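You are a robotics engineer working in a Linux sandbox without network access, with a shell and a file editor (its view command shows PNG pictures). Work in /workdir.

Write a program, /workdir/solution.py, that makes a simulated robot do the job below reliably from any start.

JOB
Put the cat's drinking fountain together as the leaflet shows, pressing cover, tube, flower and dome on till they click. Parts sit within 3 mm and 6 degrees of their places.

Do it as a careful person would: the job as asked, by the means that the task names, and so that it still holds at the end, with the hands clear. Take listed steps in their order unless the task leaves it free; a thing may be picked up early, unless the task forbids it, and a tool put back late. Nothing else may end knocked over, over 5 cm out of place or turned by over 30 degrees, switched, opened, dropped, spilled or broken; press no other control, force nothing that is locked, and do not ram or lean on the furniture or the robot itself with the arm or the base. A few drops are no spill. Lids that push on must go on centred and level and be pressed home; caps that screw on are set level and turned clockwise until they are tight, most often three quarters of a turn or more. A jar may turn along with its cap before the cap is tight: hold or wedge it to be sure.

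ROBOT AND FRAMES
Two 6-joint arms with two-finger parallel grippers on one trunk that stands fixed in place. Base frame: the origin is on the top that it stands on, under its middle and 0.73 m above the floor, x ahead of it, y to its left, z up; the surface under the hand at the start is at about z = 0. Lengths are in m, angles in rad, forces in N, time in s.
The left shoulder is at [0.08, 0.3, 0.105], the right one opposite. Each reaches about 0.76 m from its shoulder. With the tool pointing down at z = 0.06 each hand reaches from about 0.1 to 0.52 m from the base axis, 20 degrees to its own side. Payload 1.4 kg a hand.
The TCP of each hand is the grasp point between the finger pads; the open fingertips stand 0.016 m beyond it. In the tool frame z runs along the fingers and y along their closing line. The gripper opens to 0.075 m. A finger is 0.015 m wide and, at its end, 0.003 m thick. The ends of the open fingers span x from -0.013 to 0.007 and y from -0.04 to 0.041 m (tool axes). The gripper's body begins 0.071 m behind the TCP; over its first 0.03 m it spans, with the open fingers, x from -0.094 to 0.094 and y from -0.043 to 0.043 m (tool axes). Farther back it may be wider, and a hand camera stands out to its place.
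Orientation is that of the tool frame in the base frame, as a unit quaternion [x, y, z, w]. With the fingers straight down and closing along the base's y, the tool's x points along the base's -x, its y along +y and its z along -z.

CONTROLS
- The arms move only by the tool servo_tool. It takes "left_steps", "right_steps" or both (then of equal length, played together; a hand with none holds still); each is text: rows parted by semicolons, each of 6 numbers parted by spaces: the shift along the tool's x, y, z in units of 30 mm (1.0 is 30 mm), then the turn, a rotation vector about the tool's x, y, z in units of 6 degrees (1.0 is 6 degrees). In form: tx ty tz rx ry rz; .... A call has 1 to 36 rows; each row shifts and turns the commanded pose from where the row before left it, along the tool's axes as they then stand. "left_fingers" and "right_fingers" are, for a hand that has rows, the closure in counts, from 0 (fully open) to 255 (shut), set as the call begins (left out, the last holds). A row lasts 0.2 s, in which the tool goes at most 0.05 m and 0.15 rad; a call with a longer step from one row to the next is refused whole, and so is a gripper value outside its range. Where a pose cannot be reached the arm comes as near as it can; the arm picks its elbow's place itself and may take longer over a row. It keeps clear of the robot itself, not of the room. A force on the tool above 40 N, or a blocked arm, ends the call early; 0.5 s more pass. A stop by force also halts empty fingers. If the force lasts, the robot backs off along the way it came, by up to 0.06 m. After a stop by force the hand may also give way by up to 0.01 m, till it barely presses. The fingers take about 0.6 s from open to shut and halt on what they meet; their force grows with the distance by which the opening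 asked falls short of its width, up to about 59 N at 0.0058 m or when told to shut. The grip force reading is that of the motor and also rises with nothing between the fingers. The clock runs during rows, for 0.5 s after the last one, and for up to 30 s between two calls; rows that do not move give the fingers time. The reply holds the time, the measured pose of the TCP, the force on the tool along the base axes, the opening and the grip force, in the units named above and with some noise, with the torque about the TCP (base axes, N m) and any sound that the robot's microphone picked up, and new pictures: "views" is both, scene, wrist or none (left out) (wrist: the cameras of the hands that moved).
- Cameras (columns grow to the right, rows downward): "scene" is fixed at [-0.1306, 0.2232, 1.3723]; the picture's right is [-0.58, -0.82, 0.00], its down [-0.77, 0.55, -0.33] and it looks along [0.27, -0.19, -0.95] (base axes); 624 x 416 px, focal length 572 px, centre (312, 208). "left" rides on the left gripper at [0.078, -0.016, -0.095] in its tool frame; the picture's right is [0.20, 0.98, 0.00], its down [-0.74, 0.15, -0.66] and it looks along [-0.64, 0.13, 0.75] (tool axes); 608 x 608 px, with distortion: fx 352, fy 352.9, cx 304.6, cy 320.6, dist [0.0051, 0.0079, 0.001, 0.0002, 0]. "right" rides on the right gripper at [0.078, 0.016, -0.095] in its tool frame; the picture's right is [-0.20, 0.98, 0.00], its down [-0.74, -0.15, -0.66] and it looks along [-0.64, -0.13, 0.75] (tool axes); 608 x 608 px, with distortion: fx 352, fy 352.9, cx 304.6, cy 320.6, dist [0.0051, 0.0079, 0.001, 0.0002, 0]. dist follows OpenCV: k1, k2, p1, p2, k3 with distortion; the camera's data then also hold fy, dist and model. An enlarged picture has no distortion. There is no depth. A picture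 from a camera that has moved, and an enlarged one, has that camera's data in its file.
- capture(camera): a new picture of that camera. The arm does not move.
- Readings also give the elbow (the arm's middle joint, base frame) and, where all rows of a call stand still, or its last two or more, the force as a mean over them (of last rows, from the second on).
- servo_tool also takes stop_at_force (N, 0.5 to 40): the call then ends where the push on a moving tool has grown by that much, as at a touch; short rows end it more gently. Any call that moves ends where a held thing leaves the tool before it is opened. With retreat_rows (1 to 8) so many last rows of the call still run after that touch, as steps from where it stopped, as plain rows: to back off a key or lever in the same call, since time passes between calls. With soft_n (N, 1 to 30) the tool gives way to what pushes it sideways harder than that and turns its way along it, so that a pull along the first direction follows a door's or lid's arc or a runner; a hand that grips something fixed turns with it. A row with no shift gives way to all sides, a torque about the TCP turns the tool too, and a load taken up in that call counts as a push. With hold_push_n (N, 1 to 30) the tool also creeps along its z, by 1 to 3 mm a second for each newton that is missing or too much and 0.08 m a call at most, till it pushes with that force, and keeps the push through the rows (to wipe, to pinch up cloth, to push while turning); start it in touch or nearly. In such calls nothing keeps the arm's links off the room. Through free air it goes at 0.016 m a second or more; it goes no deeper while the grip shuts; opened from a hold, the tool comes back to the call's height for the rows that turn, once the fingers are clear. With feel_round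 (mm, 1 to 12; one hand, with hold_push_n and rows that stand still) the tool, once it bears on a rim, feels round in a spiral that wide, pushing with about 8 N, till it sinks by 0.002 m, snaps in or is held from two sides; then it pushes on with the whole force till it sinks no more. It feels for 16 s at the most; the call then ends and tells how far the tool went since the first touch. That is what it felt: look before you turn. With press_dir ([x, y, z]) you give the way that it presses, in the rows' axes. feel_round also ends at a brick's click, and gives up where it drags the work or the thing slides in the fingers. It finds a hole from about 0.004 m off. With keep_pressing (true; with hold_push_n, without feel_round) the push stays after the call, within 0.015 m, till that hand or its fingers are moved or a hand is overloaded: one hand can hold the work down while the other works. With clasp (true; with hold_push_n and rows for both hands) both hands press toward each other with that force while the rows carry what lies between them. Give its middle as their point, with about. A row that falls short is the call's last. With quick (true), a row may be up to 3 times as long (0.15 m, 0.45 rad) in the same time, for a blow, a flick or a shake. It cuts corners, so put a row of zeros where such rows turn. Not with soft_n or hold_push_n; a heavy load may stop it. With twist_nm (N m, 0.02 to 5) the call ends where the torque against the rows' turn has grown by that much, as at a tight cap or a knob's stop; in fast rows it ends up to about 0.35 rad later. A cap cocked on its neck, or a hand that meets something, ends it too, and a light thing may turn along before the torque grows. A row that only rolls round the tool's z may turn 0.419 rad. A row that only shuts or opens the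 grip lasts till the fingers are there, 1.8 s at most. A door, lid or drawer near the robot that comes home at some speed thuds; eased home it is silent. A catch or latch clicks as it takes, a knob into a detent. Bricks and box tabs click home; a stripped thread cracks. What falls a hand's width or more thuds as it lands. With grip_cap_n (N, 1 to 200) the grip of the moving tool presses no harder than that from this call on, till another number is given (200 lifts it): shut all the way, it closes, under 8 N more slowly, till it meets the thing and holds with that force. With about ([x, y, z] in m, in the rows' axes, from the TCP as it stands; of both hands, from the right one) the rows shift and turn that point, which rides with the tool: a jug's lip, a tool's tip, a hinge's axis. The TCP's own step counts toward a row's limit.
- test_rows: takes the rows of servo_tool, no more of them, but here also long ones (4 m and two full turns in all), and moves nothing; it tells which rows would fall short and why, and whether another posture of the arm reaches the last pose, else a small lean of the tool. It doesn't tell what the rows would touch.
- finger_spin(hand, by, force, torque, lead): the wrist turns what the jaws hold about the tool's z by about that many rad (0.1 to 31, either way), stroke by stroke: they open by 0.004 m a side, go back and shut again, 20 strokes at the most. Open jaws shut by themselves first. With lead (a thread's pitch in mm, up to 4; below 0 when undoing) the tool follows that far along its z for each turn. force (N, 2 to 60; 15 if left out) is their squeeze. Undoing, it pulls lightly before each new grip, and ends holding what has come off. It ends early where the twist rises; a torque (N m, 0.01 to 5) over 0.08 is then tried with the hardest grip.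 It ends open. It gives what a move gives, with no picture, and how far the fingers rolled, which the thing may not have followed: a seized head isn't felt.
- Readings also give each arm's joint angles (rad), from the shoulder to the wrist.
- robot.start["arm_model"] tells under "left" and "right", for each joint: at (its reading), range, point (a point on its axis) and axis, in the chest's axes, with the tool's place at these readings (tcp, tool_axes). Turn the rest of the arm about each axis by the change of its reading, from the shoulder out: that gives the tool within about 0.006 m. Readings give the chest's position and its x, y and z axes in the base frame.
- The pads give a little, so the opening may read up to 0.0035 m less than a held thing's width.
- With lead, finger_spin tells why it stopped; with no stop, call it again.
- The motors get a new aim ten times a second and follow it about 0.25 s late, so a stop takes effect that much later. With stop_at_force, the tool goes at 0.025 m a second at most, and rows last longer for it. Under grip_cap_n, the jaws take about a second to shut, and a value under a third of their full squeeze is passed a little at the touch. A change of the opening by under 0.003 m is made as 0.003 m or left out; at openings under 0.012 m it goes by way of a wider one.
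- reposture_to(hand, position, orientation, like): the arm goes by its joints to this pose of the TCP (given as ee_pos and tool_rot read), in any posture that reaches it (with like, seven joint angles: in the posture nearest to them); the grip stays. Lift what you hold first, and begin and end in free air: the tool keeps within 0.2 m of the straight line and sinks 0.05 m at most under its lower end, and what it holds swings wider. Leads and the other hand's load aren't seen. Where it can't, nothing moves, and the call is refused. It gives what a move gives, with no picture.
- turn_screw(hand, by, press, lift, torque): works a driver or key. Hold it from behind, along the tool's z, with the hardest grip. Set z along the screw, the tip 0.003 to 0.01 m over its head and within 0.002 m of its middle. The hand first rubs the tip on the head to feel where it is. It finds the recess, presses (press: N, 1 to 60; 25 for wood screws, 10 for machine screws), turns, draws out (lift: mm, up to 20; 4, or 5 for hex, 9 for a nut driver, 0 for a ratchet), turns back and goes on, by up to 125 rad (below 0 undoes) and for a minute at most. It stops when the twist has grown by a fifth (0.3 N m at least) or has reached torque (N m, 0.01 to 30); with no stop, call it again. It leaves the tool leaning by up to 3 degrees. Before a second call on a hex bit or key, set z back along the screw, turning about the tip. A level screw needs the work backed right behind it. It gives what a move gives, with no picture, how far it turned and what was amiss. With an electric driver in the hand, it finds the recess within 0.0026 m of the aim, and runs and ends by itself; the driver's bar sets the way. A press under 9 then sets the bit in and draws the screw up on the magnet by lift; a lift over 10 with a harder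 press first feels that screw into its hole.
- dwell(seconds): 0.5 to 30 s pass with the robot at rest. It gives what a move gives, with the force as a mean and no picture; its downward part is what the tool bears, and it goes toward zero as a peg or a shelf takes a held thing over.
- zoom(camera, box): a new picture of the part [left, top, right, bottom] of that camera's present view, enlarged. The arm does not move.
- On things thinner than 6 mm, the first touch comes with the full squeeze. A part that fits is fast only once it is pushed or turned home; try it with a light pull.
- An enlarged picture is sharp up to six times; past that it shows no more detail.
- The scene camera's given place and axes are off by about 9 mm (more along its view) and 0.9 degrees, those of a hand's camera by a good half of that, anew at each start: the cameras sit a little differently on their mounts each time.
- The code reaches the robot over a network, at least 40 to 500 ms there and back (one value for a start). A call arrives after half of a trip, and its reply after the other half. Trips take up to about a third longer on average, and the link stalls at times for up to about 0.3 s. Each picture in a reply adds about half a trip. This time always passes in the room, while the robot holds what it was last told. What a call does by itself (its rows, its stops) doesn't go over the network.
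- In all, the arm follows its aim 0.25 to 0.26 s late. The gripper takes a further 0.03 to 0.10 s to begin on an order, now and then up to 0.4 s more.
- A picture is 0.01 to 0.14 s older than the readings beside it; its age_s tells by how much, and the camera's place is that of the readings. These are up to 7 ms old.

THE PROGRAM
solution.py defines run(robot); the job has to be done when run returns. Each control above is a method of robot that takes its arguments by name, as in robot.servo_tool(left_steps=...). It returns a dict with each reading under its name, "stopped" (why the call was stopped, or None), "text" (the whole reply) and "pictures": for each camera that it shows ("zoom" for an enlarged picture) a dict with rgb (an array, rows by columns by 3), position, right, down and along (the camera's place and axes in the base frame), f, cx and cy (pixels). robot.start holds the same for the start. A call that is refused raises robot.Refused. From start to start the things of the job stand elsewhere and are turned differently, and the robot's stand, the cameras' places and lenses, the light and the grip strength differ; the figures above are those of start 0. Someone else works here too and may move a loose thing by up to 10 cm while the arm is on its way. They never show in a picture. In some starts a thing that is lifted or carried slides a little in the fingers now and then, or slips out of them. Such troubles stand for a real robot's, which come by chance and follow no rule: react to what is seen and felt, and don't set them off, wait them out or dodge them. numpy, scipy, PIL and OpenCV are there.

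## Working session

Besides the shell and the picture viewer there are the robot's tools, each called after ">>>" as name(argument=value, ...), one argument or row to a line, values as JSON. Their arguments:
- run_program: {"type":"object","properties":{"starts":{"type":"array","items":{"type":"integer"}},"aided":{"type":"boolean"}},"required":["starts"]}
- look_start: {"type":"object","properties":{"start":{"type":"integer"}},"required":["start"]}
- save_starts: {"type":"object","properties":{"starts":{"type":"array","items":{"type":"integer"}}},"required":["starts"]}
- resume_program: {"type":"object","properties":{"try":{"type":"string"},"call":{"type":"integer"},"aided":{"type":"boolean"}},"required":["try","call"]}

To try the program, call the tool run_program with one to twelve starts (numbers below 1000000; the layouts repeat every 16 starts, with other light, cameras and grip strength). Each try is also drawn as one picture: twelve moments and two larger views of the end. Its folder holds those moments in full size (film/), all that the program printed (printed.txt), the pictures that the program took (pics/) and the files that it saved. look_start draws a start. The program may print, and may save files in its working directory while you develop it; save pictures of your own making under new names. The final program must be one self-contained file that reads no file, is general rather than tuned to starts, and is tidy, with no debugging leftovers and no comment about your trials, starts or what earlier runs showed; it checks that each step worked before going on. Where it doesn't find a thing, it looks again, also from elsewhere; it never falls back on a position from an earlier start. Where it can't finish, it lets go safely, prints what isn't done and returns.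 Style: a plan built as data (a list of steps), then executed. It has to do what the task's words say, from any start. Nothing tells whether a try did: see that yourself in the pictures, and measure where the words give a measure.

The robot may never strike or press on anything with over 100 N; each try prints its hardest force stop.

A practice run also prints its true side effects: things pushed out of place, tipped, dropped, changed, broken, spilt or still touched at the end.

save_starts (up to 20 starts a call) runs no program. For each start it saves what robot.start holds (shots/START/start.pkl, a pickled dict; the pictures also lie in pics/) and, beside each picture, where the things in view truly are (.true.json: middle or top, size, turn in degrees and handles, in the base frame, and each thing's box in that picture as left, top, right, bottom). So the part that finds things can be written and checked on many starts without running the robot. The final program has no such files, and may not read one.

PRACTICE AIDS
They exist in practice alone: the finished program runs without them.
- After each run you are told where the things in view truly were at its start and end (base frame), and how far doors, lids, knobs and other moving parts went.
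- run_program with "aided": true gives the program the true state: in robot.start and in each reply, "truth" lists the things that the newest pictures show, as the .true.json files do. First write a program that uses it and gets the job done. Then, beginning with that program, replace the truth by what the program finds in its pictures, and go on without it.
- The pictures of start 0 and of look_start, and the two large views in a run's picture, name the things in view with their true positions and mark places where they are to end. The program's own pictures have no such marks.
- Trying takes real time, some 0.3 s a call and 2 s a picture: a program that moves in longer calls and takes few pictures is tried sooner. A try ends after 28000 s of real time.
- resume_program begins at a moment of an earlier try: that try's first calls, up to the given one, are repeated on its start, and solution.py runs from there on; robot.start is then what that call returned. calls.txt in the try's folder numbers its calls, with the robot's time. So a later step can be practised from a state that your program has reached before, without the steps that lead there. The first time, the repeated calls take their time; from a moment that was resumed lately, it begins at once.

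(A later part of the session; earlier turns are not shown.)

```bash
cd /workdir; cat src/45_room.py src/50_space.py
```

```text
# ---------------------------------------------------------------- what stands where

@dataclass(eq=False)
class Thing:
    kind: str
    pose: np.ndarray = None         # None while it is not known, or the thing is in a hand
    fitted: bool = False            # whether it has been built into the fountain
    last_seen: np.ndarray = None    # where to start looking for it once it is lost
    top_known: bool = False         # for a thing whose ends look alike

    def __post_init__(self):
        self.shape = SHAPES[self.kind]

    @property
    def middle(self):
        return carry(self.pose, Z * self.shape.height / 2)

    def right_way_up(self, grip):
        """The same grip; if either end may be the thing's top, it is the one nearer the hand."""
        flips = self.shape.flips[:1 if self.top_known else 2]
        return min((grip @ flip for flip in flips), key=lambda option: option[2, 2])

    def lose(self):
        self.last_seen, self.pose = self.middle, None
        self.fitted = self.top_known = False


BOARD_STUDS = {"holder": (-108 * MM, 60 * MM, BOARD_TOP), "peg": (-108 * MM, -60 * MM, BOARD_TOP)}
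TRUNK = [post(47, (0, 0, 0), (0, 0, 46)), box((-39, 39), (-39, 39), (0, 96)),
         post(20, (0, 0, 90), (-140, 0, 400))]
ARM_FOOT = [box((20, 104), (190, 395), (0, 12)), post(22, (60, 300, 0), (60, 300, 120))]


@lru_cache(None)
def robot_clouds():
    trunk, foot = (np.vstack([block.skin(5 * MM) for block in blocks]) for blocks in (TRUNK, ARM_FOOT))
    return [trunk, foot, foot * [1, -1, 1]]


class Room:
    """All that is known of the things round the robot."""

    def __init__(self):
        self.things = {}
        for kind in *LOOKS, *BOARD_STUDS:
            for name in ("first filter", "second filter") if kind == "filter" else (kind,):
                self.things[name] = Thing(kind)
        self.board, self.basin = self.things.pop("board"), self.things["basin"]

    def __getitem__(self, name):
        return self.things[name]

    def standing(self, *without):
        return [thing for thing in self.things.values()
                if thing.pose is not None and thing not in without]

    def solids(self, *without):
        return [(thing.shape, thing.pose) for thing in self.standing(*without)]

    def clouds(self, *without):
        """Points all over each body that stands in the room."""
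        return robot_clouds() + [carry(pose, shape.skin) for shape, pose in self.solids(*without)]

    def fence(self):
        """Points along the board's edge, and others that keep the hands from the furniture past
        its ends and its far side."""
        if self.board.pose is None:
            return np.zeros((0, 3))
        left = np.mgrid[0:0.25:0.01, 0.43:1, 0:0.16:0.01].reshape(3, -1).T
        right = np.mgrid[-0.23:0.25:0.01, -0.409:-0.51:-0.015, 0.083:0.14:0.01].reshape(3, -1).T
        right[:, 1] += 0.38 * np.minimum(right[:, 0] - 0.07, 0)
        back = np.mgrid[0.24:1, -0.43:0.43:0.01, 0:0.3:0.01].reshape(3, -1).T
        edge = along(self.board.shape.lines[1], 2)[:, :3] * MM
        return carry(self.board.pose, np.vstack([left, right, back, edge]))

    def floor(self, points):
        """The height of the table or the board under each point."""
        if self.board.pose is None:
            return np.full(len(points), BOARD_TOP)
        local = np.abs(carry(inverse(self.board.pose), points)[:, :2])
        return BOARD_TOP * np.all(local < self.board.shape.corners.max(0)[:2], 1)

    def resting(self, shape, pose):
        """The poses in which a thing may rest there: level, or tipped over the board's edge."""
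        skin = carry(pose, shape.skin[::7])
        high = self.floor(skin) > 0
        steps = [np.zeros(3)]
        if 0.1 < high.mean() < 0.97:
            axis = unit(np.cross(Z, skin[~high].mean(0) - skin[high].mean(0)))
            steps += [axis * share * min(30 * DEG, BOARD_TOP / shape.radius) for share in (0.5, 0.9)]
        poses, middle = [], frame(skin.mean(0))
        for step in steps:
            tipped = nudged(middle, np.r_[0, 0, 0, step]) @ inverse(middle) @ pose
            points = carry(tipped, shape.skin[::7])
            poses.append(shifted(tipped, Z * np.max(self.floor(points) - points[:, 2])))
        return poses

    def examine(self, thing, guess, views, shift=6 * MM, tilt=4 * DEG, most=3):
        """Fits a thing near a guessed pose in up to three views; None if none shows the place."""
        shape, others = thing.shape, self.solids(thing)
        chosen = best_views(views, shape, guess, most, others)
        if not chosen:
            return None
        pivot = Z * shape.height * (0.8 if guess[2, 2] > 0.5 else 0.5)
        doubt = doubt_of([shift, shift, 3 * MM], tilt, spin_doubt(shape), guess[:3, :3], pivot)
        spins = np.arange(0, 60, 15) if shape.fold == 6 and most > 1 else [0]
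        fits = [max((locate(chosen[:1], shape, guess @ frame(rotation=turn(spin * DEG * Z)), doubt, others)
                     for spin in spins), key=lambda fit: fit.support)]
        if thing.kind == "dish":
            guess = fix_spin(chosen[0], shape, fits[0].pose, others)
            fits = [refine(chosen[:1], shape, guess, guess, doubt, others)]
        for view in chosen[1:]:
            last = fits[-1]
            slack = doubt_of(2.2 * MM, 0.5 * DEG, spin_doubt(shape) / 16, last.pose[:3, :3])
            fits.append(locate([view], shape, last.pose, last.doubt + slack, others, keep=2))
        weights, supports = [3, 2, 1][:len(fits)], [fit.support for fit in fits]
        support = min(np.average(supports, weights=weights), 0.2 + min(supports[:2]))
        return Fit(fits[-1].pose, support, np.average([fit.count for fit in fits], weights=weights),
                   fits[-1].doubt)

    def best_way(self, thing, guesses, views):
        """Of the guessed ways for a thing to lie at one place, the one that explains most edges."""
        if thing is self.board:
            return self.examine(thing, guesses[0], views, tilt=0.3 * DEG)
        shape, usual = thing.shape, LOOKS[thing.kind].leans[0] * DEG
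        tilt = min(5 * DEG, 1.5 * MM / shape.radius)

        def merit(pose, fit):
            if fit is None or abs((fit.pose - pose)[2] @ [0, 0, shape.height / 2, 1]) > 7 * MM:
                return -np.inf
            odds = 1 if abs(angle(fit.pose[:3, 2], Z) - usual) < 40 * DEG else 0.7
            return (fit.support - 0.25) * fit.count * odds

        poses = [pose for guess in guesses for pose in self.resting(shape, guess)]
        if len(poses) > 9:
            poses.sort(key=lambda pose: -merit(pose, self.examine(thing, pose, views, tilt=tilt, most=1)))
            del poses[4:]
        tried = [(pose, self.examine(thing, pose, views, tilt=tilt)) for pose in poses]
        best = max(tried, key=lambda pair: merit(*pair))
        return best[1] if merit(*best) > -np.inf else None

    def suspects(self, thing, top, views):
        """Fits at the places of the map where a thing may be, the likeliest first."""
        thing.pose, found = None, []
        taken = top.covered(self.clouds(), thing.shape.radius > 0.05)
        for score, guesses in top.candidates(thing.kind, taken, 7):
            fit = self.best_way(thing, guesses, views) or Fit(self.resting(thing.shape, guesses[0])[0], 0.2, 0, None)
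            fit.support *= min(1, 0.4 + 4 * fit.count / len(thing.shape.fixed_edges))
            near = thing.last_seen is not None and np.linalg.norm((fit.pose[:3, 3] - thing.last_seen)[:2]) < 0.125
            found.append((fit.support + 0.06 * min(score, 3) + 0.12 * near, fit))
            if fit.support > 0.64:
                break
        return [fit for _, fit in sorted(found, key=lambda pair: -pair[0])]

    def find(self, thing, top, views):
        """Looks for a thing on the map; tells whether it was found."""
        for fit in self.suspects(thing, top, views)[:1]:
            thing.pose = fit.pose if fit.support > 0.38 else None
        return thing.pose is not None

    def find_studs(self, views):
        """Finds what is fixed to the board."""
        for kind, place in BOARD_STUDS.items():
            stud = self[kind]
            stud.pose = self.board.pose @ frame(place)
            pairs = self.sightings(stud, views, doubt_of([3 * MM, 3 * MM, 0.3 * MM], 0.3 * DEG))[2]
            stud.pose = frame(np.median([stud.pose[:3, 3], *(fit.pose[:3, 3] for _, fit in pairs)], 0))

    def sightings(self, thing, views, doubt):
        """A level thing's shape, its height, and its fit in each view that shows enough of it."""
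        shape, others, pairs = thing.shape, self.solids(thing), []
        points = carry(thing.pose, shape.fixed_edges[::8, :3] * MM)
        for view in views:
            if np.mean(~view.hidden(points, others)) > (0.12 if thing is self.board else 0.6):
                fit = locate([view], shape, thing.pose, doubt, others, keep=2)
                pairs += [(view, fit)] * (fit.support > 0.5)
        return shape, 0 if thing is self.board else self.floor(thing.pose[None, :3, 3])[0], pairs


# ---------------------------------------------------------------- keeping clear

def thinned(points, spacing):
    cells = np.round(points / spacing).astype(np.int64) @ [1, 1 << 16, 1 << 32]
    return points[np.unique(cells, return_index=True)[1]]


def inside(points, low, high):
    x, y, z = points.T
    return (x > low[0]) & (x < high[0]) & (y > low[1]) & (y < high[1]) & (z > low[2]) & (z < high[2])


def distances(blocks, points, limit):
    """How far each point is from the nearest of the blocks, told up to the limit."""
    found = np.full(len(points), float(limit))
    for block in blocks:
        near = inside(points, block.hull.min_bound - limit, block.hull.max_bound + limit)
        found[near] = np.minimum(found[near], block.distance(points[near]))
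    return found


class Space:
    """The free room for one arm. Its measures are the clearances from the floor and from each
    body, the other arm last, told up to ENOUGH."""
    ENOUGH = 0.022

    def __init__(self, room, arm, without=(), alone=False):
        self.room, self.arm = room, arm
        clouds = room.clouds(*without) + [room.fence()] + ([] if alone else [arm.other.cloud()])
        clouds = [thinned(cloud, 2.5 * MM) for cloud in clouds]
        self.points = np.asfortranarray(np.vstack(clouds))
        self.owners = np.repeat(1 + np.arange(len(clouds)), [len(cloud) for cloud in clouds])
        self.tree = cKDTree(self.points)
        self.other_tree = None if alone else cKDTree(clouds[-1])

    def tally(self, lowest, indices, gaps):
        least = np.full(self.owners[-1] + 1, self.ENOUGH)
        least[0] = np.min(lowest[:, 2] - self.room.floor(lowest), initial=self.ENOUGH)
        near = gaps < self.ENOUGH
        np.minimum.at(least, self.owners[indices[near]], gaps[near])
        return least

    def for_hand(self, tool, gap):
        blocks = hand_blocks(round(gap / MM))
        corners = carry(tool, np.vstack([block.hull.points for block in blocks]))
        low, high = corners.min(0) - self.ENOUGH, corners.max(0) + self.ENOUGH
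        near = np.flatnonzero(inside(self.points, low, high))
        local = carry(inverse(tool), self.points[near])
        return self.tally(corners, near, distances(blocks, local, self.ENOUGH))

    def for_points(self, points, radius=0.0):
        gaps, indices = self.tree.query(points, distance_upper_bound=self.ENOUGH + radius)
        return self.tally(points - radius * Z, indices, gaps - radius)

    def for_posture(self, posture):
        """For the hand, the rest of the arm and the load, one after the other."""
        arm, tool, bones = self.arm, self.arm.true.pose(posture), self.arm.bones(posture)
        gaps = [self.for_hand(tool, arm.gap), self.for_points(bones[9:], ARM_RADIUS)]
        if self.other_tree:
            gaps[1][-1] = min(self.ENOUGH, self.other_tree.query(bones)[0].min() - ARM_RADIUS)
        if arm.held:
            skin = arm.held.shape.skin
            gaps.append(self.for_points(carry(tool @ arm.grip, skin[::max(1, len(skin) // 700)])))
        return np.concatenate(gaps)

    def route(self, goal, onward, tries):
        """A chain of postures from where the arm is to the goal. The robot has to agree to it,
        and to the onward postures."""
        ends, refused = np.array([self.arm.posture, goal]), []
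        places = self.arm.true.pose(ends)[:, :3, 3]
        gaps = np.array([self.for_posture(end) for end in ends])
        slack = np.minimum(gaps - 1.5 * MM, gaps / 2)
        if gaps[1].min() < -0.5 * MM:
            raise NoWay(f"the {self.arm.name} arm has no room where it should go")

        @lru_cache(None)
        def margin(*posture):
            """How much of the wanted clearance there is; less is wanted near a cramped end."""
            apart = np.linalg.norm(places - self.arm.true.pose(np.array(posture))[:3, 3], axis=1)
            wanted = np.minimum(0.016, (slack + 0.12 * apart[:, None]).min(0))
            least = np.minimum(wanted, 0)
            return np.min((self.for_posture(np.array(posture)) - least) / (wanted - least + 1e-6))

        def free(posture, share):
            return (all(span(posture, place) > size for place, size in refused)
                    and margin(*posture) > share)

        for _ in range(tries):
            chains = (self.chain(ends, partial(free, share=share)) for share in (1, 0.6))
            chain = next((chain for chain in chains if chain is not None), None)
            if chain is None:
                raise NoWay(f"the {self.arm.name} arm finds no free way")
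            spacing = max(0.04, span(chain[:-1], chain[1:]).sum() / (33 - len(chain)))
            way = [posture for leg in zip(chain, chain[1:]) for posture in sweep(*leg, spacing)]
            obstacle = self.arm.obstacle([*way, *onward])
            if obstacle is None:
                return chain
            if obstacle >= len(way) - 1:
                break
            refused.append((way[obstacle], min(0.07, 0.8 * span(ends, way[obstacle]).min())))
        raise NoWay(f"the {self.arm.name} arm is not let through")

    def chain(self, ends, free):
        """The shortest chain of free postures between two ends, if there is one."""
        def passable(start, end):
            postures = sweep(start, end)
            return all(map(free, [*postures[-3::-5], *postures]))

        if passable(*ends):
            return ends
        nodes, checked = np.vstack([ends, self.raised(ends)]), set()
        costs = span(nodes[:, None], nodes) + 0.06
        for _ in range(900):
            lengths, before = dijkstra(costs, indices=1, return_predecessors=True)
            if np.isinf(lengths[0]):
                break
            chain = [0]
            while chain[-1] != 1:
                chain.append(before[chain[-1]])
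            for a, b in zip(chain, chain[1:]):
                if b != 1 and not free(nodes[b]):
                    costs[b], costs[:, b] = np.inf, np.inf
                    break
                if (a, b) not in checked and not passable(nodes[a], nodes[b]):
                    costs[a, b] = costs[b, a] = np.inf
                    costs[[a, b]] += 0.03       # steers the search away from here
                    costs[:, [a, b]] += 0.03
                    break
                checked.add((a, b))
            else:
                return nodes[chain]
        return None

    def raised(self, ends):
        """Postures above the two ends of a route and between them, with the tool tipped outward."""
        random, linkage = np.random.default_rng(0), self.arm.true
        shares = np.r_[np.zeros(90), np.ones(90), random.random(60)]
        seeds = ends[0] + shares[:, None] * (ends[1] - ends[0])
        goals = []
        for tool in linkage.pose(seeds):
            rise, spread = random.uniform(0.01, 0.16), random.choice([0.15, 0.3, 0.9])
            left = unit(np.cross(Z, tool[:3, 3] - linkage.points[0]))
            up = Z if random.random() < 0.8 else -tool[:3, 2]
            shift = rise * (up + spread * random.standard_normal(3) * [1, 1, 0.3])
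            goals.append(nudged(tool, np.r_[shift, -left * random.uniform(0, 4) * rise]))
        postures, reached = linkage.solve(goals, seeds)
        return postures[reached]
```

```bash
cd /workdir; cat src/30_arm.py
```

```text
# ---------------------------------------------------------------- the arms

class Mishap(Exception):
    """Something did not go as it should; the step may be tried again."""


class NoWay(Mishap):
    """A move was not begun, as the arm cannot get there."""


class Linkage:
    """The geometry of one arm; works on many postures at once."""

    def __init__(self, rest, limits, points, axes, tool):
        self.rest, self.limits, self.points, self.axes, self.tool = rest, limits, points, axes, tool
        self.crosses = np.cross(np.eye(3), axes[:, None])

    def bent(self, errors):
        """The same arm with offsets on its six joints, a lean of its base (two angles) and a
        shift of the tool in the posture of rest."""
        lean = frame(rotation=turn([*errors[6:8], 0]))
        lean[:3, 3] = self.tool[:3, 3] - carry(lean, self.pose(self.rest + errors[:6])[:3, 3])
        lean[:3, 3] += errors[8:11]
        return Linkage(self.rest - errors[:6], self.limits, carry(lean, self.points),
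                       self.axes @ lean[:3, :3].T, lean @ self.tool)

    def chain(self, postures):
        """The tool's poses, and a point and the direction of each joint's axis."""
        turned = (postures - self.rest)[..., None, None]
        moves = np.zeros((*postures.shape, 4, 4)) + np.eye(4)
        moves[..., :3, :3] += (np.sin(turned) * self.crosses
                               + (1 - np.cos(turned)) * (self.crosses @ self.crosses))
        moves[..., :3, 3] = self.points - (moves[..., :3, :3] @ self.points[..., None])[..., 0]
        for joint in range(1, 6):
            moves[..., joint, :, :] = moves[..., joint - 1, :, :] @ moves[..., joint, :, :]
        points = (moves[..., :3, :3] @ self.points[..., None])[..., 0] + moves[..., :3, 3]
        axes = (moves[..., :3, :3] @ self.axes[..., None])[..., 0]
        return moves[..., 5, :, :] @ self.tool, points, axes

    def pose(self, postures):
        if len(postures) > 4000:
            return np.vstack([self.pose(batch) for batch in np.array_split(postures, 100)])
        return self.chain(postures)[0]

    def solve(self, goals, seeds=None):
        """Postures for the given tool poses, and for each whether it is in reach."""
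        goals = np.reshape(goals, (-1, 4, 4))
        postures = self.guess(goals) if seeds is None else np.zeros((len(goals), 6)) + seeds
        low, high = self.limits[:, 0] + JOINT_MARGIN, self.limits[:, 1] - JOINT_MARGIN
        weights = np.array([1, 1, 1, 0.2, 0.2, 0.2])
        todo = np.arange(len(goals))
        for _ in range(25):
            tools, points, axes = self.chain(postures[todo])
            turns = turn_vector(goals[todo, :3, :3] @ tools[:, :3, :3].transpose(0, 2, 1))
            errors = np.c_[goals[todo, :3, 3] - tools[:, :3, 3], turns] * weights
            slopes = np.dstack([np.cross(axes, tools[:, None, :3, 3] - points), axes]) * weights
            steps = np.linalg.solve(slopes @ slopes.transpose(0, 2, 1) + 2e-5 * np.eye(6),
                                    slopes @ errors[..., None])[..., 0]
            postures[todo] += steps / np.maximum(1, np.abs(steps).max(1, keepdims=True) / 0.5)
            todo = todo[np.linalg.norm(errors, axis=1) > 5e-5]
            if not len(todo):
                break
        reached = np.all((postures > low) & (postures < high), 1)
        reached[todo] = False
        return postures, reached

    def guess(self, goals):
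        """Postures that face the goals, with the wrist rolled about right."""
        wrist = carry(inverse(self.tool), self.points[4] + self.axes[4]
                      * ((self.points[5] - self.points[4]) @ self.axes[4]))
        outward = (goals[:, :3, :3] @ wrist + goals[:, :3, 3] - self.points[0]) * [1, 1, 0]
        left = np.cross(Z, outward)
        roll = np.arctan2(-np.sum(goals[:, :3, 0] * left, 1), np.sum(goals[:, :3, 1] * left, 1))
        postures = np.tile(self.rest, (len(goals), 1))
        postures[:, 0] = np.arctan2(outward[:, 1], outward[:, 0]) * np.sign(self.axes[0, 2])
        postures[:, 5] = roll * np.sign(self.axes[5, 2])
        return postures


JOINT_MARGIN = 0.03
FRICTION = np.array([5, 10, 7, 6, 6, 7]) * 1e-3     # how far each joint trails its command
STIFFNESS = np.array([80, 80, 80, 10, 10, 10])      # N m per rad
SHOULDER = np.eye(6)[1]
SHAKE = 0.016 * (-0.75) ** np.arange(7)             # a dying wiggle that frees the joints
FULL_GAP = 0.075
ARM_RADIUS = 0.045
JOINT_SWEEP = np.array([0.4, 0.4, 0.35, 0.25, 0.2, 0.1])    # about how far a joint swings the hand
PAD = np.array([1, 0, 12]) * MM         # the point between the fingertips that takes hold

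# One finger, in tool axes, with y counted outward from its gripping face.
FINGER_TIP = [(7, 0, 16), (-5, 0, 16), (7, 3, 14), (-5, 3, 14),
              (7, 0, -13), (7, 8, -13), (-30, 0, -13), (-30, 6, -13)]
FINGER_ROOT = [(7, 0, -13), (7, 8, -13), (-30, 0, -13), (-30, 6, -13),
               (7, 0, -71), (7, 28, -60), (-90, 0, -66), (-90, 10, -66), (-90, 10, -71)]
FINGER_OUTLINE = [[(7.05, 3.12, 13.1), (7.02, 7.39, -10.8)], [(7.27, 8.48, -14.8), (7.26, 22, -47)],
                  [(5, 0, 15), (-4, 0, 14.9)], [(-8.19, -0.48, 10.15), (-51.54, 2.36, -37.4)]]
PALM = box((-94, 8), (-48, 48), (-105, -69))
WRIST = box((-82, -6), (-38, 38), (-215, -105))
CAMERA = box((8, 100), (-40, 40), (-125, -71))


def span(start, end):
    """About how far the hand travels between postures."""
    return np.linalg.norm((end - start) * JOINT_SWEEP, axis=-1)


def sweep(start, end, spacing=0.012):
    """Postures along the straight way between two, the last one included."""
    return np.linspace(start, end, int(span(start, end) / spacing) + 2)[1:]


def both_fingers(points, gap):
    return [(np.array(points) + [0, gap / 2 / MM, 0]) * [1, side, 1] for side in (-1, 1)]


@lru_cache(None)
def hand_blocks(gap_mm):
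    fingers = [Block(corners) for piece in (FINGER_TIP, FINGER_ROOT)
               for corners in both_fingers(piece, gap_mm * MM)]
    return [*fingers, PALM, WRIST, CAMERA]


@lru_cache(None)
def hand_skin(gap_mm):
    return np.vstack([block.skin((3 if k < 2 else 8) * MM)
                      for k, block in enumerate(hand_blocks(gap_mm))])


class Arm:
    """One arm with its gripper and camera. Poses are true ones, as far as they are known."""

    def __init__(self, robot, name, room):
        self.robot, self.name, self.room = robot, name, room
        model = robot.start["arm_model"][name]
        self.joints = np.linalg.norm(model["axis"], axis=1) > 0.5
        rest, limits, points, axes = (np.array(model[key])[self.joints]
                                      for key in ("at", "range", "point", "axis"))
        chest = np.array(robot.start["chest position"])
        tool = frame(model["tcp"] + chest, upright(np.transpose(model["tool_axes"])))
        self.told = self.true = Linkage(rest, limits, points + chest, unit(axes), tool)
        self.side = np.sign(points[0, 1])
        self.mount_error = self.finger_mount = np.eye(4)
        self.held = self.hold = self.grip = None    # the thing in the fingers, how, and at what pose
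        self.read(robot.start)
        self.lens = robot.start["pictures"][name]
        self.mount = inverse(self.reading) @ camera_pose(self.lens)
        self.other = None
        self.clicked = False                # whether a click has been heard in this arm's moves
        self.failures = []                  # postures from which something went wrong
        self.aim = self.reading             # where the present command would bring the reading

    def read(self, reply):
        value = lambda key: np.array(reply[f"{self.name}_{key}"])
        self.reading = frame(value("ee_pos"), Rotation.from_quat(value("tool_rot")).as_matrix())
        self.posture = value("joint angles")[self.joints]
        self.gap = float(value("finger_gap"))
        self.force = value("contact_force")

    def corrected(self, posture, reading, linkage=None):
        return (linkage or self.true).pose(posture) @ inverse(self.told.pose(posture)) @ reading

    @property
    def tool(self):
        return self.corrected(self.posture, self.reading)

    @property
    def eye(self):
        return (self.tool @ self.mount_error @ self.mount)[:3, 3]

    @property
    def blocks(self):
        return hand_blocks(round(self.gap / MM))

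    def bad_luck(self, postures):
        """For each posture, about how many things have gone wrong from there."""
        return sum(1.5 * np.exp(-np.sum((postures - failure) ** 2, 1) / 0.1) for failure in self.failures)

    def posture_at(self, heading, radius, height, pitch, roll):
        """The posture that holds the tool so, seen from the arm's base; angles in degrees,
        counted toward the other arm."""
        facing = turn(-self.side * heading * DEG * Z)
        rotation = facing @ turn(-pitch * DEG * Y) @ turn(-self.side * roll * DEG * Z) @ turn(np.pi * Y)
        position = self.told.points[0] * [1, 1, 0] + facing @ [radius, 0, height]
        postures, reached = self.told.solve(frame(position, rotation))
        if not reached[0]:
            raise NoWay(f"the {self.name} arm cannot take that posture")
        return postures[0]

    def rows(self, postures, pace):
        """The rows that lead from the present aim through the postures, and the pose after each."""
        rows, poses, here = [], [], self.aim
        for pose in self.told.pose(np.array(postures)):
            step = between(here, pose)
            count = int(max(np.linalg.norm(step[:3]), np.linalg.norm(step[3:]) / 3.5) / pace) + 1
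            for _ in range(count):
                rows.append((step.reshape(2, 3) / count @ here[:3, :3] / [[0.03], [6 * DEG]]).ravel())
                here = nudged(here, step / count)
                poses.append(here)
        return rows, poses

    def steps(self, rows):
        text = "; ".join(" ".join(f"{value:.4f}" for value in row) for row in rows)
        return {f"{self.name}_steps": text}

    def send(self, rows, **options):
        try:
            reply = self.robot.servo_tool(**self.steps(rows), **options)
        except self.robot.Refused as refusal:
            raise Mishap(f"a move of the {self.name} arm was refused ({refusal})") from None
        self.clicked |= "snap" in str(reply.get("heard"))
        for arm in self, self.other:
            arm.read(reply)
        for arm in self, self.other:
            if arm.held and arm.gap < min(arm.hold.width / 2, arm.hold.width - 3) * MM:
                raise arm.slipped()
        return reply

    def slipped(self):
        """Notes that the held thing is gone; gives the mishap to be raised."""
        self.aim, thing = self.reading, self.let_go()
        thing.lose()
        return Mishap(f"the {thing.kind} has slipped out of the fingers")

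    def take_hold(self, thing, hold, grip):
        """Notes that a thing is now in the fingers."""
        self.held, self.hold, self.grip, thing.pose = thing, hold, thing.right_way_up(grip), None
        if not hold.squeeze:
            thing.shape = Oval(SHAPES[thing.kind], (self.gap / MM + 0.4) / hold.width)
            self.grip = grip @ frame(rotation=swing(Y, grip[1, :3]))

    def let_go(self):
        """Notes that the held thing now stands by itself."""
        thing, self.held = self.held, None
        thing.pose, thing.shape = self.tool @ self.grip, SHAPES[thing.kind]
        return thing

    def obstacle(self, postures):
        """Asks the robot which is the first of the postures that it could not get to, if any."""
        try:
            text = self.robot.test_rows(**self.steps(self.rows(postures, np.inf)[0]))["text"]
        except self.robot.Refused:
            return 0
        row = re.search(r"row (\d+)", text)
        NOTE("test", self.name, len(postures), text[:200]) if row else None
        return int(row[1]) - 1 if row else None

    def follow(self, postures):
        """Moves through the postures."""
        rows, poses = self.rows(postures, 0.04)
        for first in range(0, len(rows), 36):
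            reply = self.send(rows[first:first + 36])
            if "left the tool" in str(reply["stopped"]):
                return self.go_on(postures)
            self.aim = poses[first:first + 36][-1]
            short = np.linalg.norm(between(self.aim, self.reading)[:3]) > 0.025
            if short or reply["stopped"] or "out of reach" in reply["text"]:
                NOTE("cut", re.findall(".*out of reach.*", reply["text"]))
                self.aim = self.reading
            if short or reply["stopped"]:
                raise Mishap(f"the {self.name} arm's move ended early ({reply['stopped']})")

    def go_on(self, postures):
        """Takes up a move that was broken off for a lost load, unless the load is really lost."""
        self.aim = self.reading
        for arm in self, self.other:
            if arm.held:
                arm.measure_grip()
        done = np.argmin(span(self.posture, np.array(postures)))
        if done + 1 < len(postures):
            self.follow(postures[done + 1:])

    def line(self, goal):
        """Postures along the straight line to a tool pose."""
        start, step = self.tool, between(self.tool, goal)
        count = int(max(np.linalg.norm(step[:3]) / 0.012, np.linalg.norm(step[3:]) / 0.08)) + 1
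        poses = [nudged(start, step * (k + 1) / count) for k in range(count)]
        postures, reached = self.true.solve(poses, self.posture)
        if not reached[-1]:
            raise NoWay(f"the {self.name} arm cannot reach where it should go")
        return postures

    def glide(self, goal):
        """A short straight move, with the command leading each joint by its friction."""
        postures = self.line(goal)
        lead = FRICTION * np.tanh((postures - self.posture) / 0.004)
        self.follow([*(postures + lead), postures[-1] + lead[-1]])

    def miss(self, goal, spot):
        """How far a spot that rides with the tool is from where a goal would put it: in height,
        and otherwise once the shoulder has swung it to the right height."""
        _, points, axes = self.true.chain(self.posture)
        miss = between(self.tool @ spot, goal @ spot)
        swung = np.r_[np.cross(axes[1], (self.tool @ spot)[:3, 3] - points[1]), axes[1]]
        return miss - swung * miss[2] / swung[2] * [1, 1, 0, 1, 1, 1]

    def settle(self, goal, within=1.0 * MM, spot=np.eye(4)):
        """Brings the tool to rest at a pose in free air nearby; what counts is a spot of it."""
        for draws in range(9):
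            postures = self.line(goal)
            self.follow([*postures, *(postures[-1] + SHAKE[:, None]), postures[-1]])
            miss = np.linalg.norm(self.miss(goal, spot) * [1, 1, 0.15, 0.025, 0.025, 0.02])
            self.aim = blend(self.aim, self.reading, np.clip(miss / (3 * MM), 0.35, 0.8))
            if miss < within:
                return
            if draws > 1 and miss > 5 * MM and np.linalg.norm(self.force) > 12:
                raise Mishap(f"something is in the way of the {self.name} hand")

    def reach(self, goal, within=1.0 * MM):
        """Glides to a pose close to things, and makes up for what it is left short."""
        self.glide(goal)
        for _ in range(3):
            miss = between(self.tool, goal)
            if np.linalg.norm(miss[:3]) < within:
                return
            self.nudge(miss * 0.8)

    def nudge(self, step):
        """Moves the command by a step, without regard to where the tool is."""
        self.urge(self.told.solve(nudged(self.aim, step), self.posture)[0][0])

    @property
    def command(self):
        return self.told.solve(self.aim, self.posture)[0][0]

    def urge(self, posture):
        """Gently moves the command to a posture, whether or not the arm is free to follow."""
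        rows, poses = self.rows([*sweep(self.command, posture, 0.005)[-30:], posture], 0.01)
        self.aim = poses[-1]
        reply = self.send(rows)
        if "left the tool" in str(reply["stopped"]):
            self.go_on([posture])
        elif reply["stopped"] or "out of reach" in reply["text"]:
            NOTE("cut", re.findall(".*out of reach.*", reply["text"]))
            self.aim = self.reading
            raise Mishap(f"the {self.name} arm's push ended early ({reply['stopped']})")

    def levers(self, point):
        """How far a point that rides with the tool sinks for each joint's turn."""
        _, points, axes = self.true.chain(self.posture)
        return np.cross(axes, point - points) @ -Z

    def bear(self, tool, point, force):
        """Holds the tool at a pose while it presses straight down, through a point."""
        if np.linalg.norm(between(self.aim, self.reading)[:3]) > 0.07:
            self.send(np.zeros((2, 6)))
            NOTE("still", self.force.tolist())
            if self.force[2] < 11:      # the robot has given up a command so far from the tool
                self.aim = self.reading
        self.urge(self.true.solve(tool, self.posture)[0][0] + force * self.levers(point) / STIFFNESS)

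    def tip_down(self, depth):
        """The turn of the shoulder alone that sinks the tool by that much."""
        return SHOULDER * depth / (self.levers(self.tool[:3, 3]) @ SHOULDER)

    def rise(self, height):
        """Lifts the tool straight up; the shoulder makes up for what that leaves it short."""
        goal = shifted(self.tool, Z * height)
        try:
            self.glide(goal)
        except NoWay:
            self.aim = self.reading
        for _ in range(4):
            short = (goal - self.tool)[2, 3]
            if short < 3 * MM:
                return
            self.urge(self.command - self.tip_down(short))
        raise Mishap(f"the {self.name} hand does not come up")

    def set_fingers(self, gap, squeeze=200):
        fingers = {f"{self.name}_fingers": int(np.clip(255 * (1 - gap / FULL_GAP), 0, 255))}
        for _ in range(3):
            if not self.send(np.zeros((4 if gap else 7, 6)), grip_cap_n=squeeze, **fingers)["stopped"]:
                return
            self.aim = self.reading

    def close_on(self, hold):
        """Closes the fingers on a thing; on a soft one only so far that it is just dented."""
        if hold.squeeze:
            return self.set_fingers(0, hold.squeeze)
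        wanted = asked = hold.opening(-1.9)
        for _ in range(5):
            self.set_fingers(asked + 5 * MM)
            self.set_fingers(asked)
            NOTE("soft", asked, self.gap)
            if abs(self.gap - wanted) < 0.6 * MM:
                return
            asked += 0.7 * (wanted - self.gap)

    def camera(self, tool):
        """The hand's camera, if the tool stood at this pose."""
        camera = Camera(self.lens)
        camera.pose = tool @ self.mount_error @ self.mount
        camera.blockers = [(block, tool) for block in self.blocks[:5]] + self.other.bodies()
        return camera

    def bodies(self):
        """The hand and what it holds, as they stand."""
        tool = self.tool
        load = [(self.held.shape, tool @ self.grip)] if self.held else []
        return [(block, tool) for block in self.blocks] + load

    def bones(self, postures):
        """Points along the middle of the upper arm and the forearm."""
        joints = self.true.chain(postures)[1]
        shares = np.linspace(0, 1, 9)[:, None]
        return np.concatenate([joints[..., k, None, :] * (1 - shares) + joints[..., k + 1, None, :] * shares
                               for k in (1, 2)] + [joints[..., 4:5, :]], -2)

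    def cloud(self):
        """Points all over the arm and what it holds."""
        ball = unit(np.random.default_rng(0).standard_normal((60, 3))) * ARM_RADIUS
        load = [carry(self.grip, self.held.shape.skin)] if self.held else []
        return np.vstack([carry(self.tool, np.vstack([hand_skin(round(self.gap / MM)), *load])),
                          (self.bones(self.posture)[:, None] + ball).reshape(-1, 3)])

    @cached_property
    def lookouts(self):
        """A large stock of postures in which the camera looks down at the table."""
        low, high = self.told.limits.T + [[0.08], [-0.08]]
        low, high = np.maximum(low, [-2.2, -1.1, 0.3, 0, 1, -2]), np.minimum(high, [2.2, 1.6, 2.6, 2, 2.1, 2])
        postures = np.random.default_rng(0).uniform(low, high, (150000, 6))
        tools = self.told.pose(postures)
        radius = np.linalg.norm(tools[:, :2, 3] - self.told.points[0, :2], axis=1)
        useful = ((tools[:, 2, 3] > 0.07) & (tools[:, 2, 3] < 0.3) & (tools[:, 2, 2] < -0.55)
                  & (radius > 0.17) & (radius < 0.48) & (tools[:, 0, 3] > 0.02)
                  & (tools[:, 0, 3] < 0.44) & (np.abs(tools[:, 1, 3]) < 0.38))
        return postures[useful]

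    def look(self, points=None):
        """A picture: the whole view, or enlarged to show the given points of the room."""
        if points is None:
            return self.view_of(self.robot.capture(camera=self.name)["pictures"][self.name])
        camera = self.camera(self.tool)
        pixels, size = camera.project(points), camera.size
        low, high = np.clip(pixels.min(0), 0, size), np.clip(pixels.max(0), 0, size)
        side = int(np.clip((high - low).max() + 16, size.min() / 5, size.min()))
        corner = np.clip((low + high - side) / 2, 0, size - side).astype(int)
        reply = self.robot.zoom(camera=self.name, box=[*corner.tolist(), *(corner + side).tolist()])
        return self.view_of(reply["pictures"]["zoom"])

    def view_of(self, picture):
        view = View(picture)
        view.arm, view.posture, view.reading, view.blocks = self, self.posture, self.reading, self.blocks
        view.mount = inverse(self.reading) @ camera_pose(picture)
        view.strangers = self.other.bodies()
        self.place_view(view)
        return view

    def place_view(self, view):
        tool = self.corrected(view.posture, view.reading)
        view.pose = tool @ self.mount_error @ view.mount
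        view.blockers = [(block, tool) for block in view.blocks[:5]] + view.strangers

    def measure_grip(self):
        """Looks at what the hand holds, to see how it sits in the fingers."""
        shape, tool, fits = self.held.shape, self.tool, []
        view = self.look(surround(shape, tool @ self.grip, 8 * MM))
        lever = tool[:3, :3] @ (PAD - self.grip[:3, 3])
        for slack in 1, 2.5, 4:
            doubt = doubt_along(tool[:3, :3], np.array([2 * slack, 0.5, 2 * slack]) * MM,
                                np.array([1.5, 5 * slack, 1.5]) * DEG, lever)
            fits.append(locate([view], shape, tool @ self.grip, doubt, self.room.solids()))
            if fits[-1].support > 0.48:
                break
        fit = max(fits, key=lambda fit: fit.support)
        grip = inverse(tool) @ fit.pose
        NOTE("grip", self.held, fit, [view], between(self.grip, grip))
        slide = np.linalg.norm(carry(grip @ inverse(self.grip), PAD) - PAD)
        if not self.hold.squeeze and (fit.support < 0.3 or slide > 0.013):
            raise self.slipped()
        if fit.support > 0.4:
            self.grip = grip

    def measure_mount(self):
        """Finds how the camera sits on the hand from where its own open fingers show."""
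        outline = Shape(marks=[line for piece in FINGER_OUTLINE for line in both_fingers(piece, self.gap)],
                        fold=1)
        views = [self.look(), self.look(carry(self.tool, outline.corners))]
        for view in views:
            view.blockers = []
        doubt = doubt_of(4 * MM, 0.4 * DEG, 0.4 * DEG)
        fit = locate(views, outline, self.tool, doubt)
        self.mount_error = self.finger_mount = inverse(fit.pose) @ self.tool @ self.mount_error
        return fit.support


def upright(matrix):
    return Rotation.from_matrix(matrix).as_matrix()


def camera_pose(picture):
    return frame(picture["position"], upright(np.c_[picture["right"], picture["down"], picture["along"]]))
```

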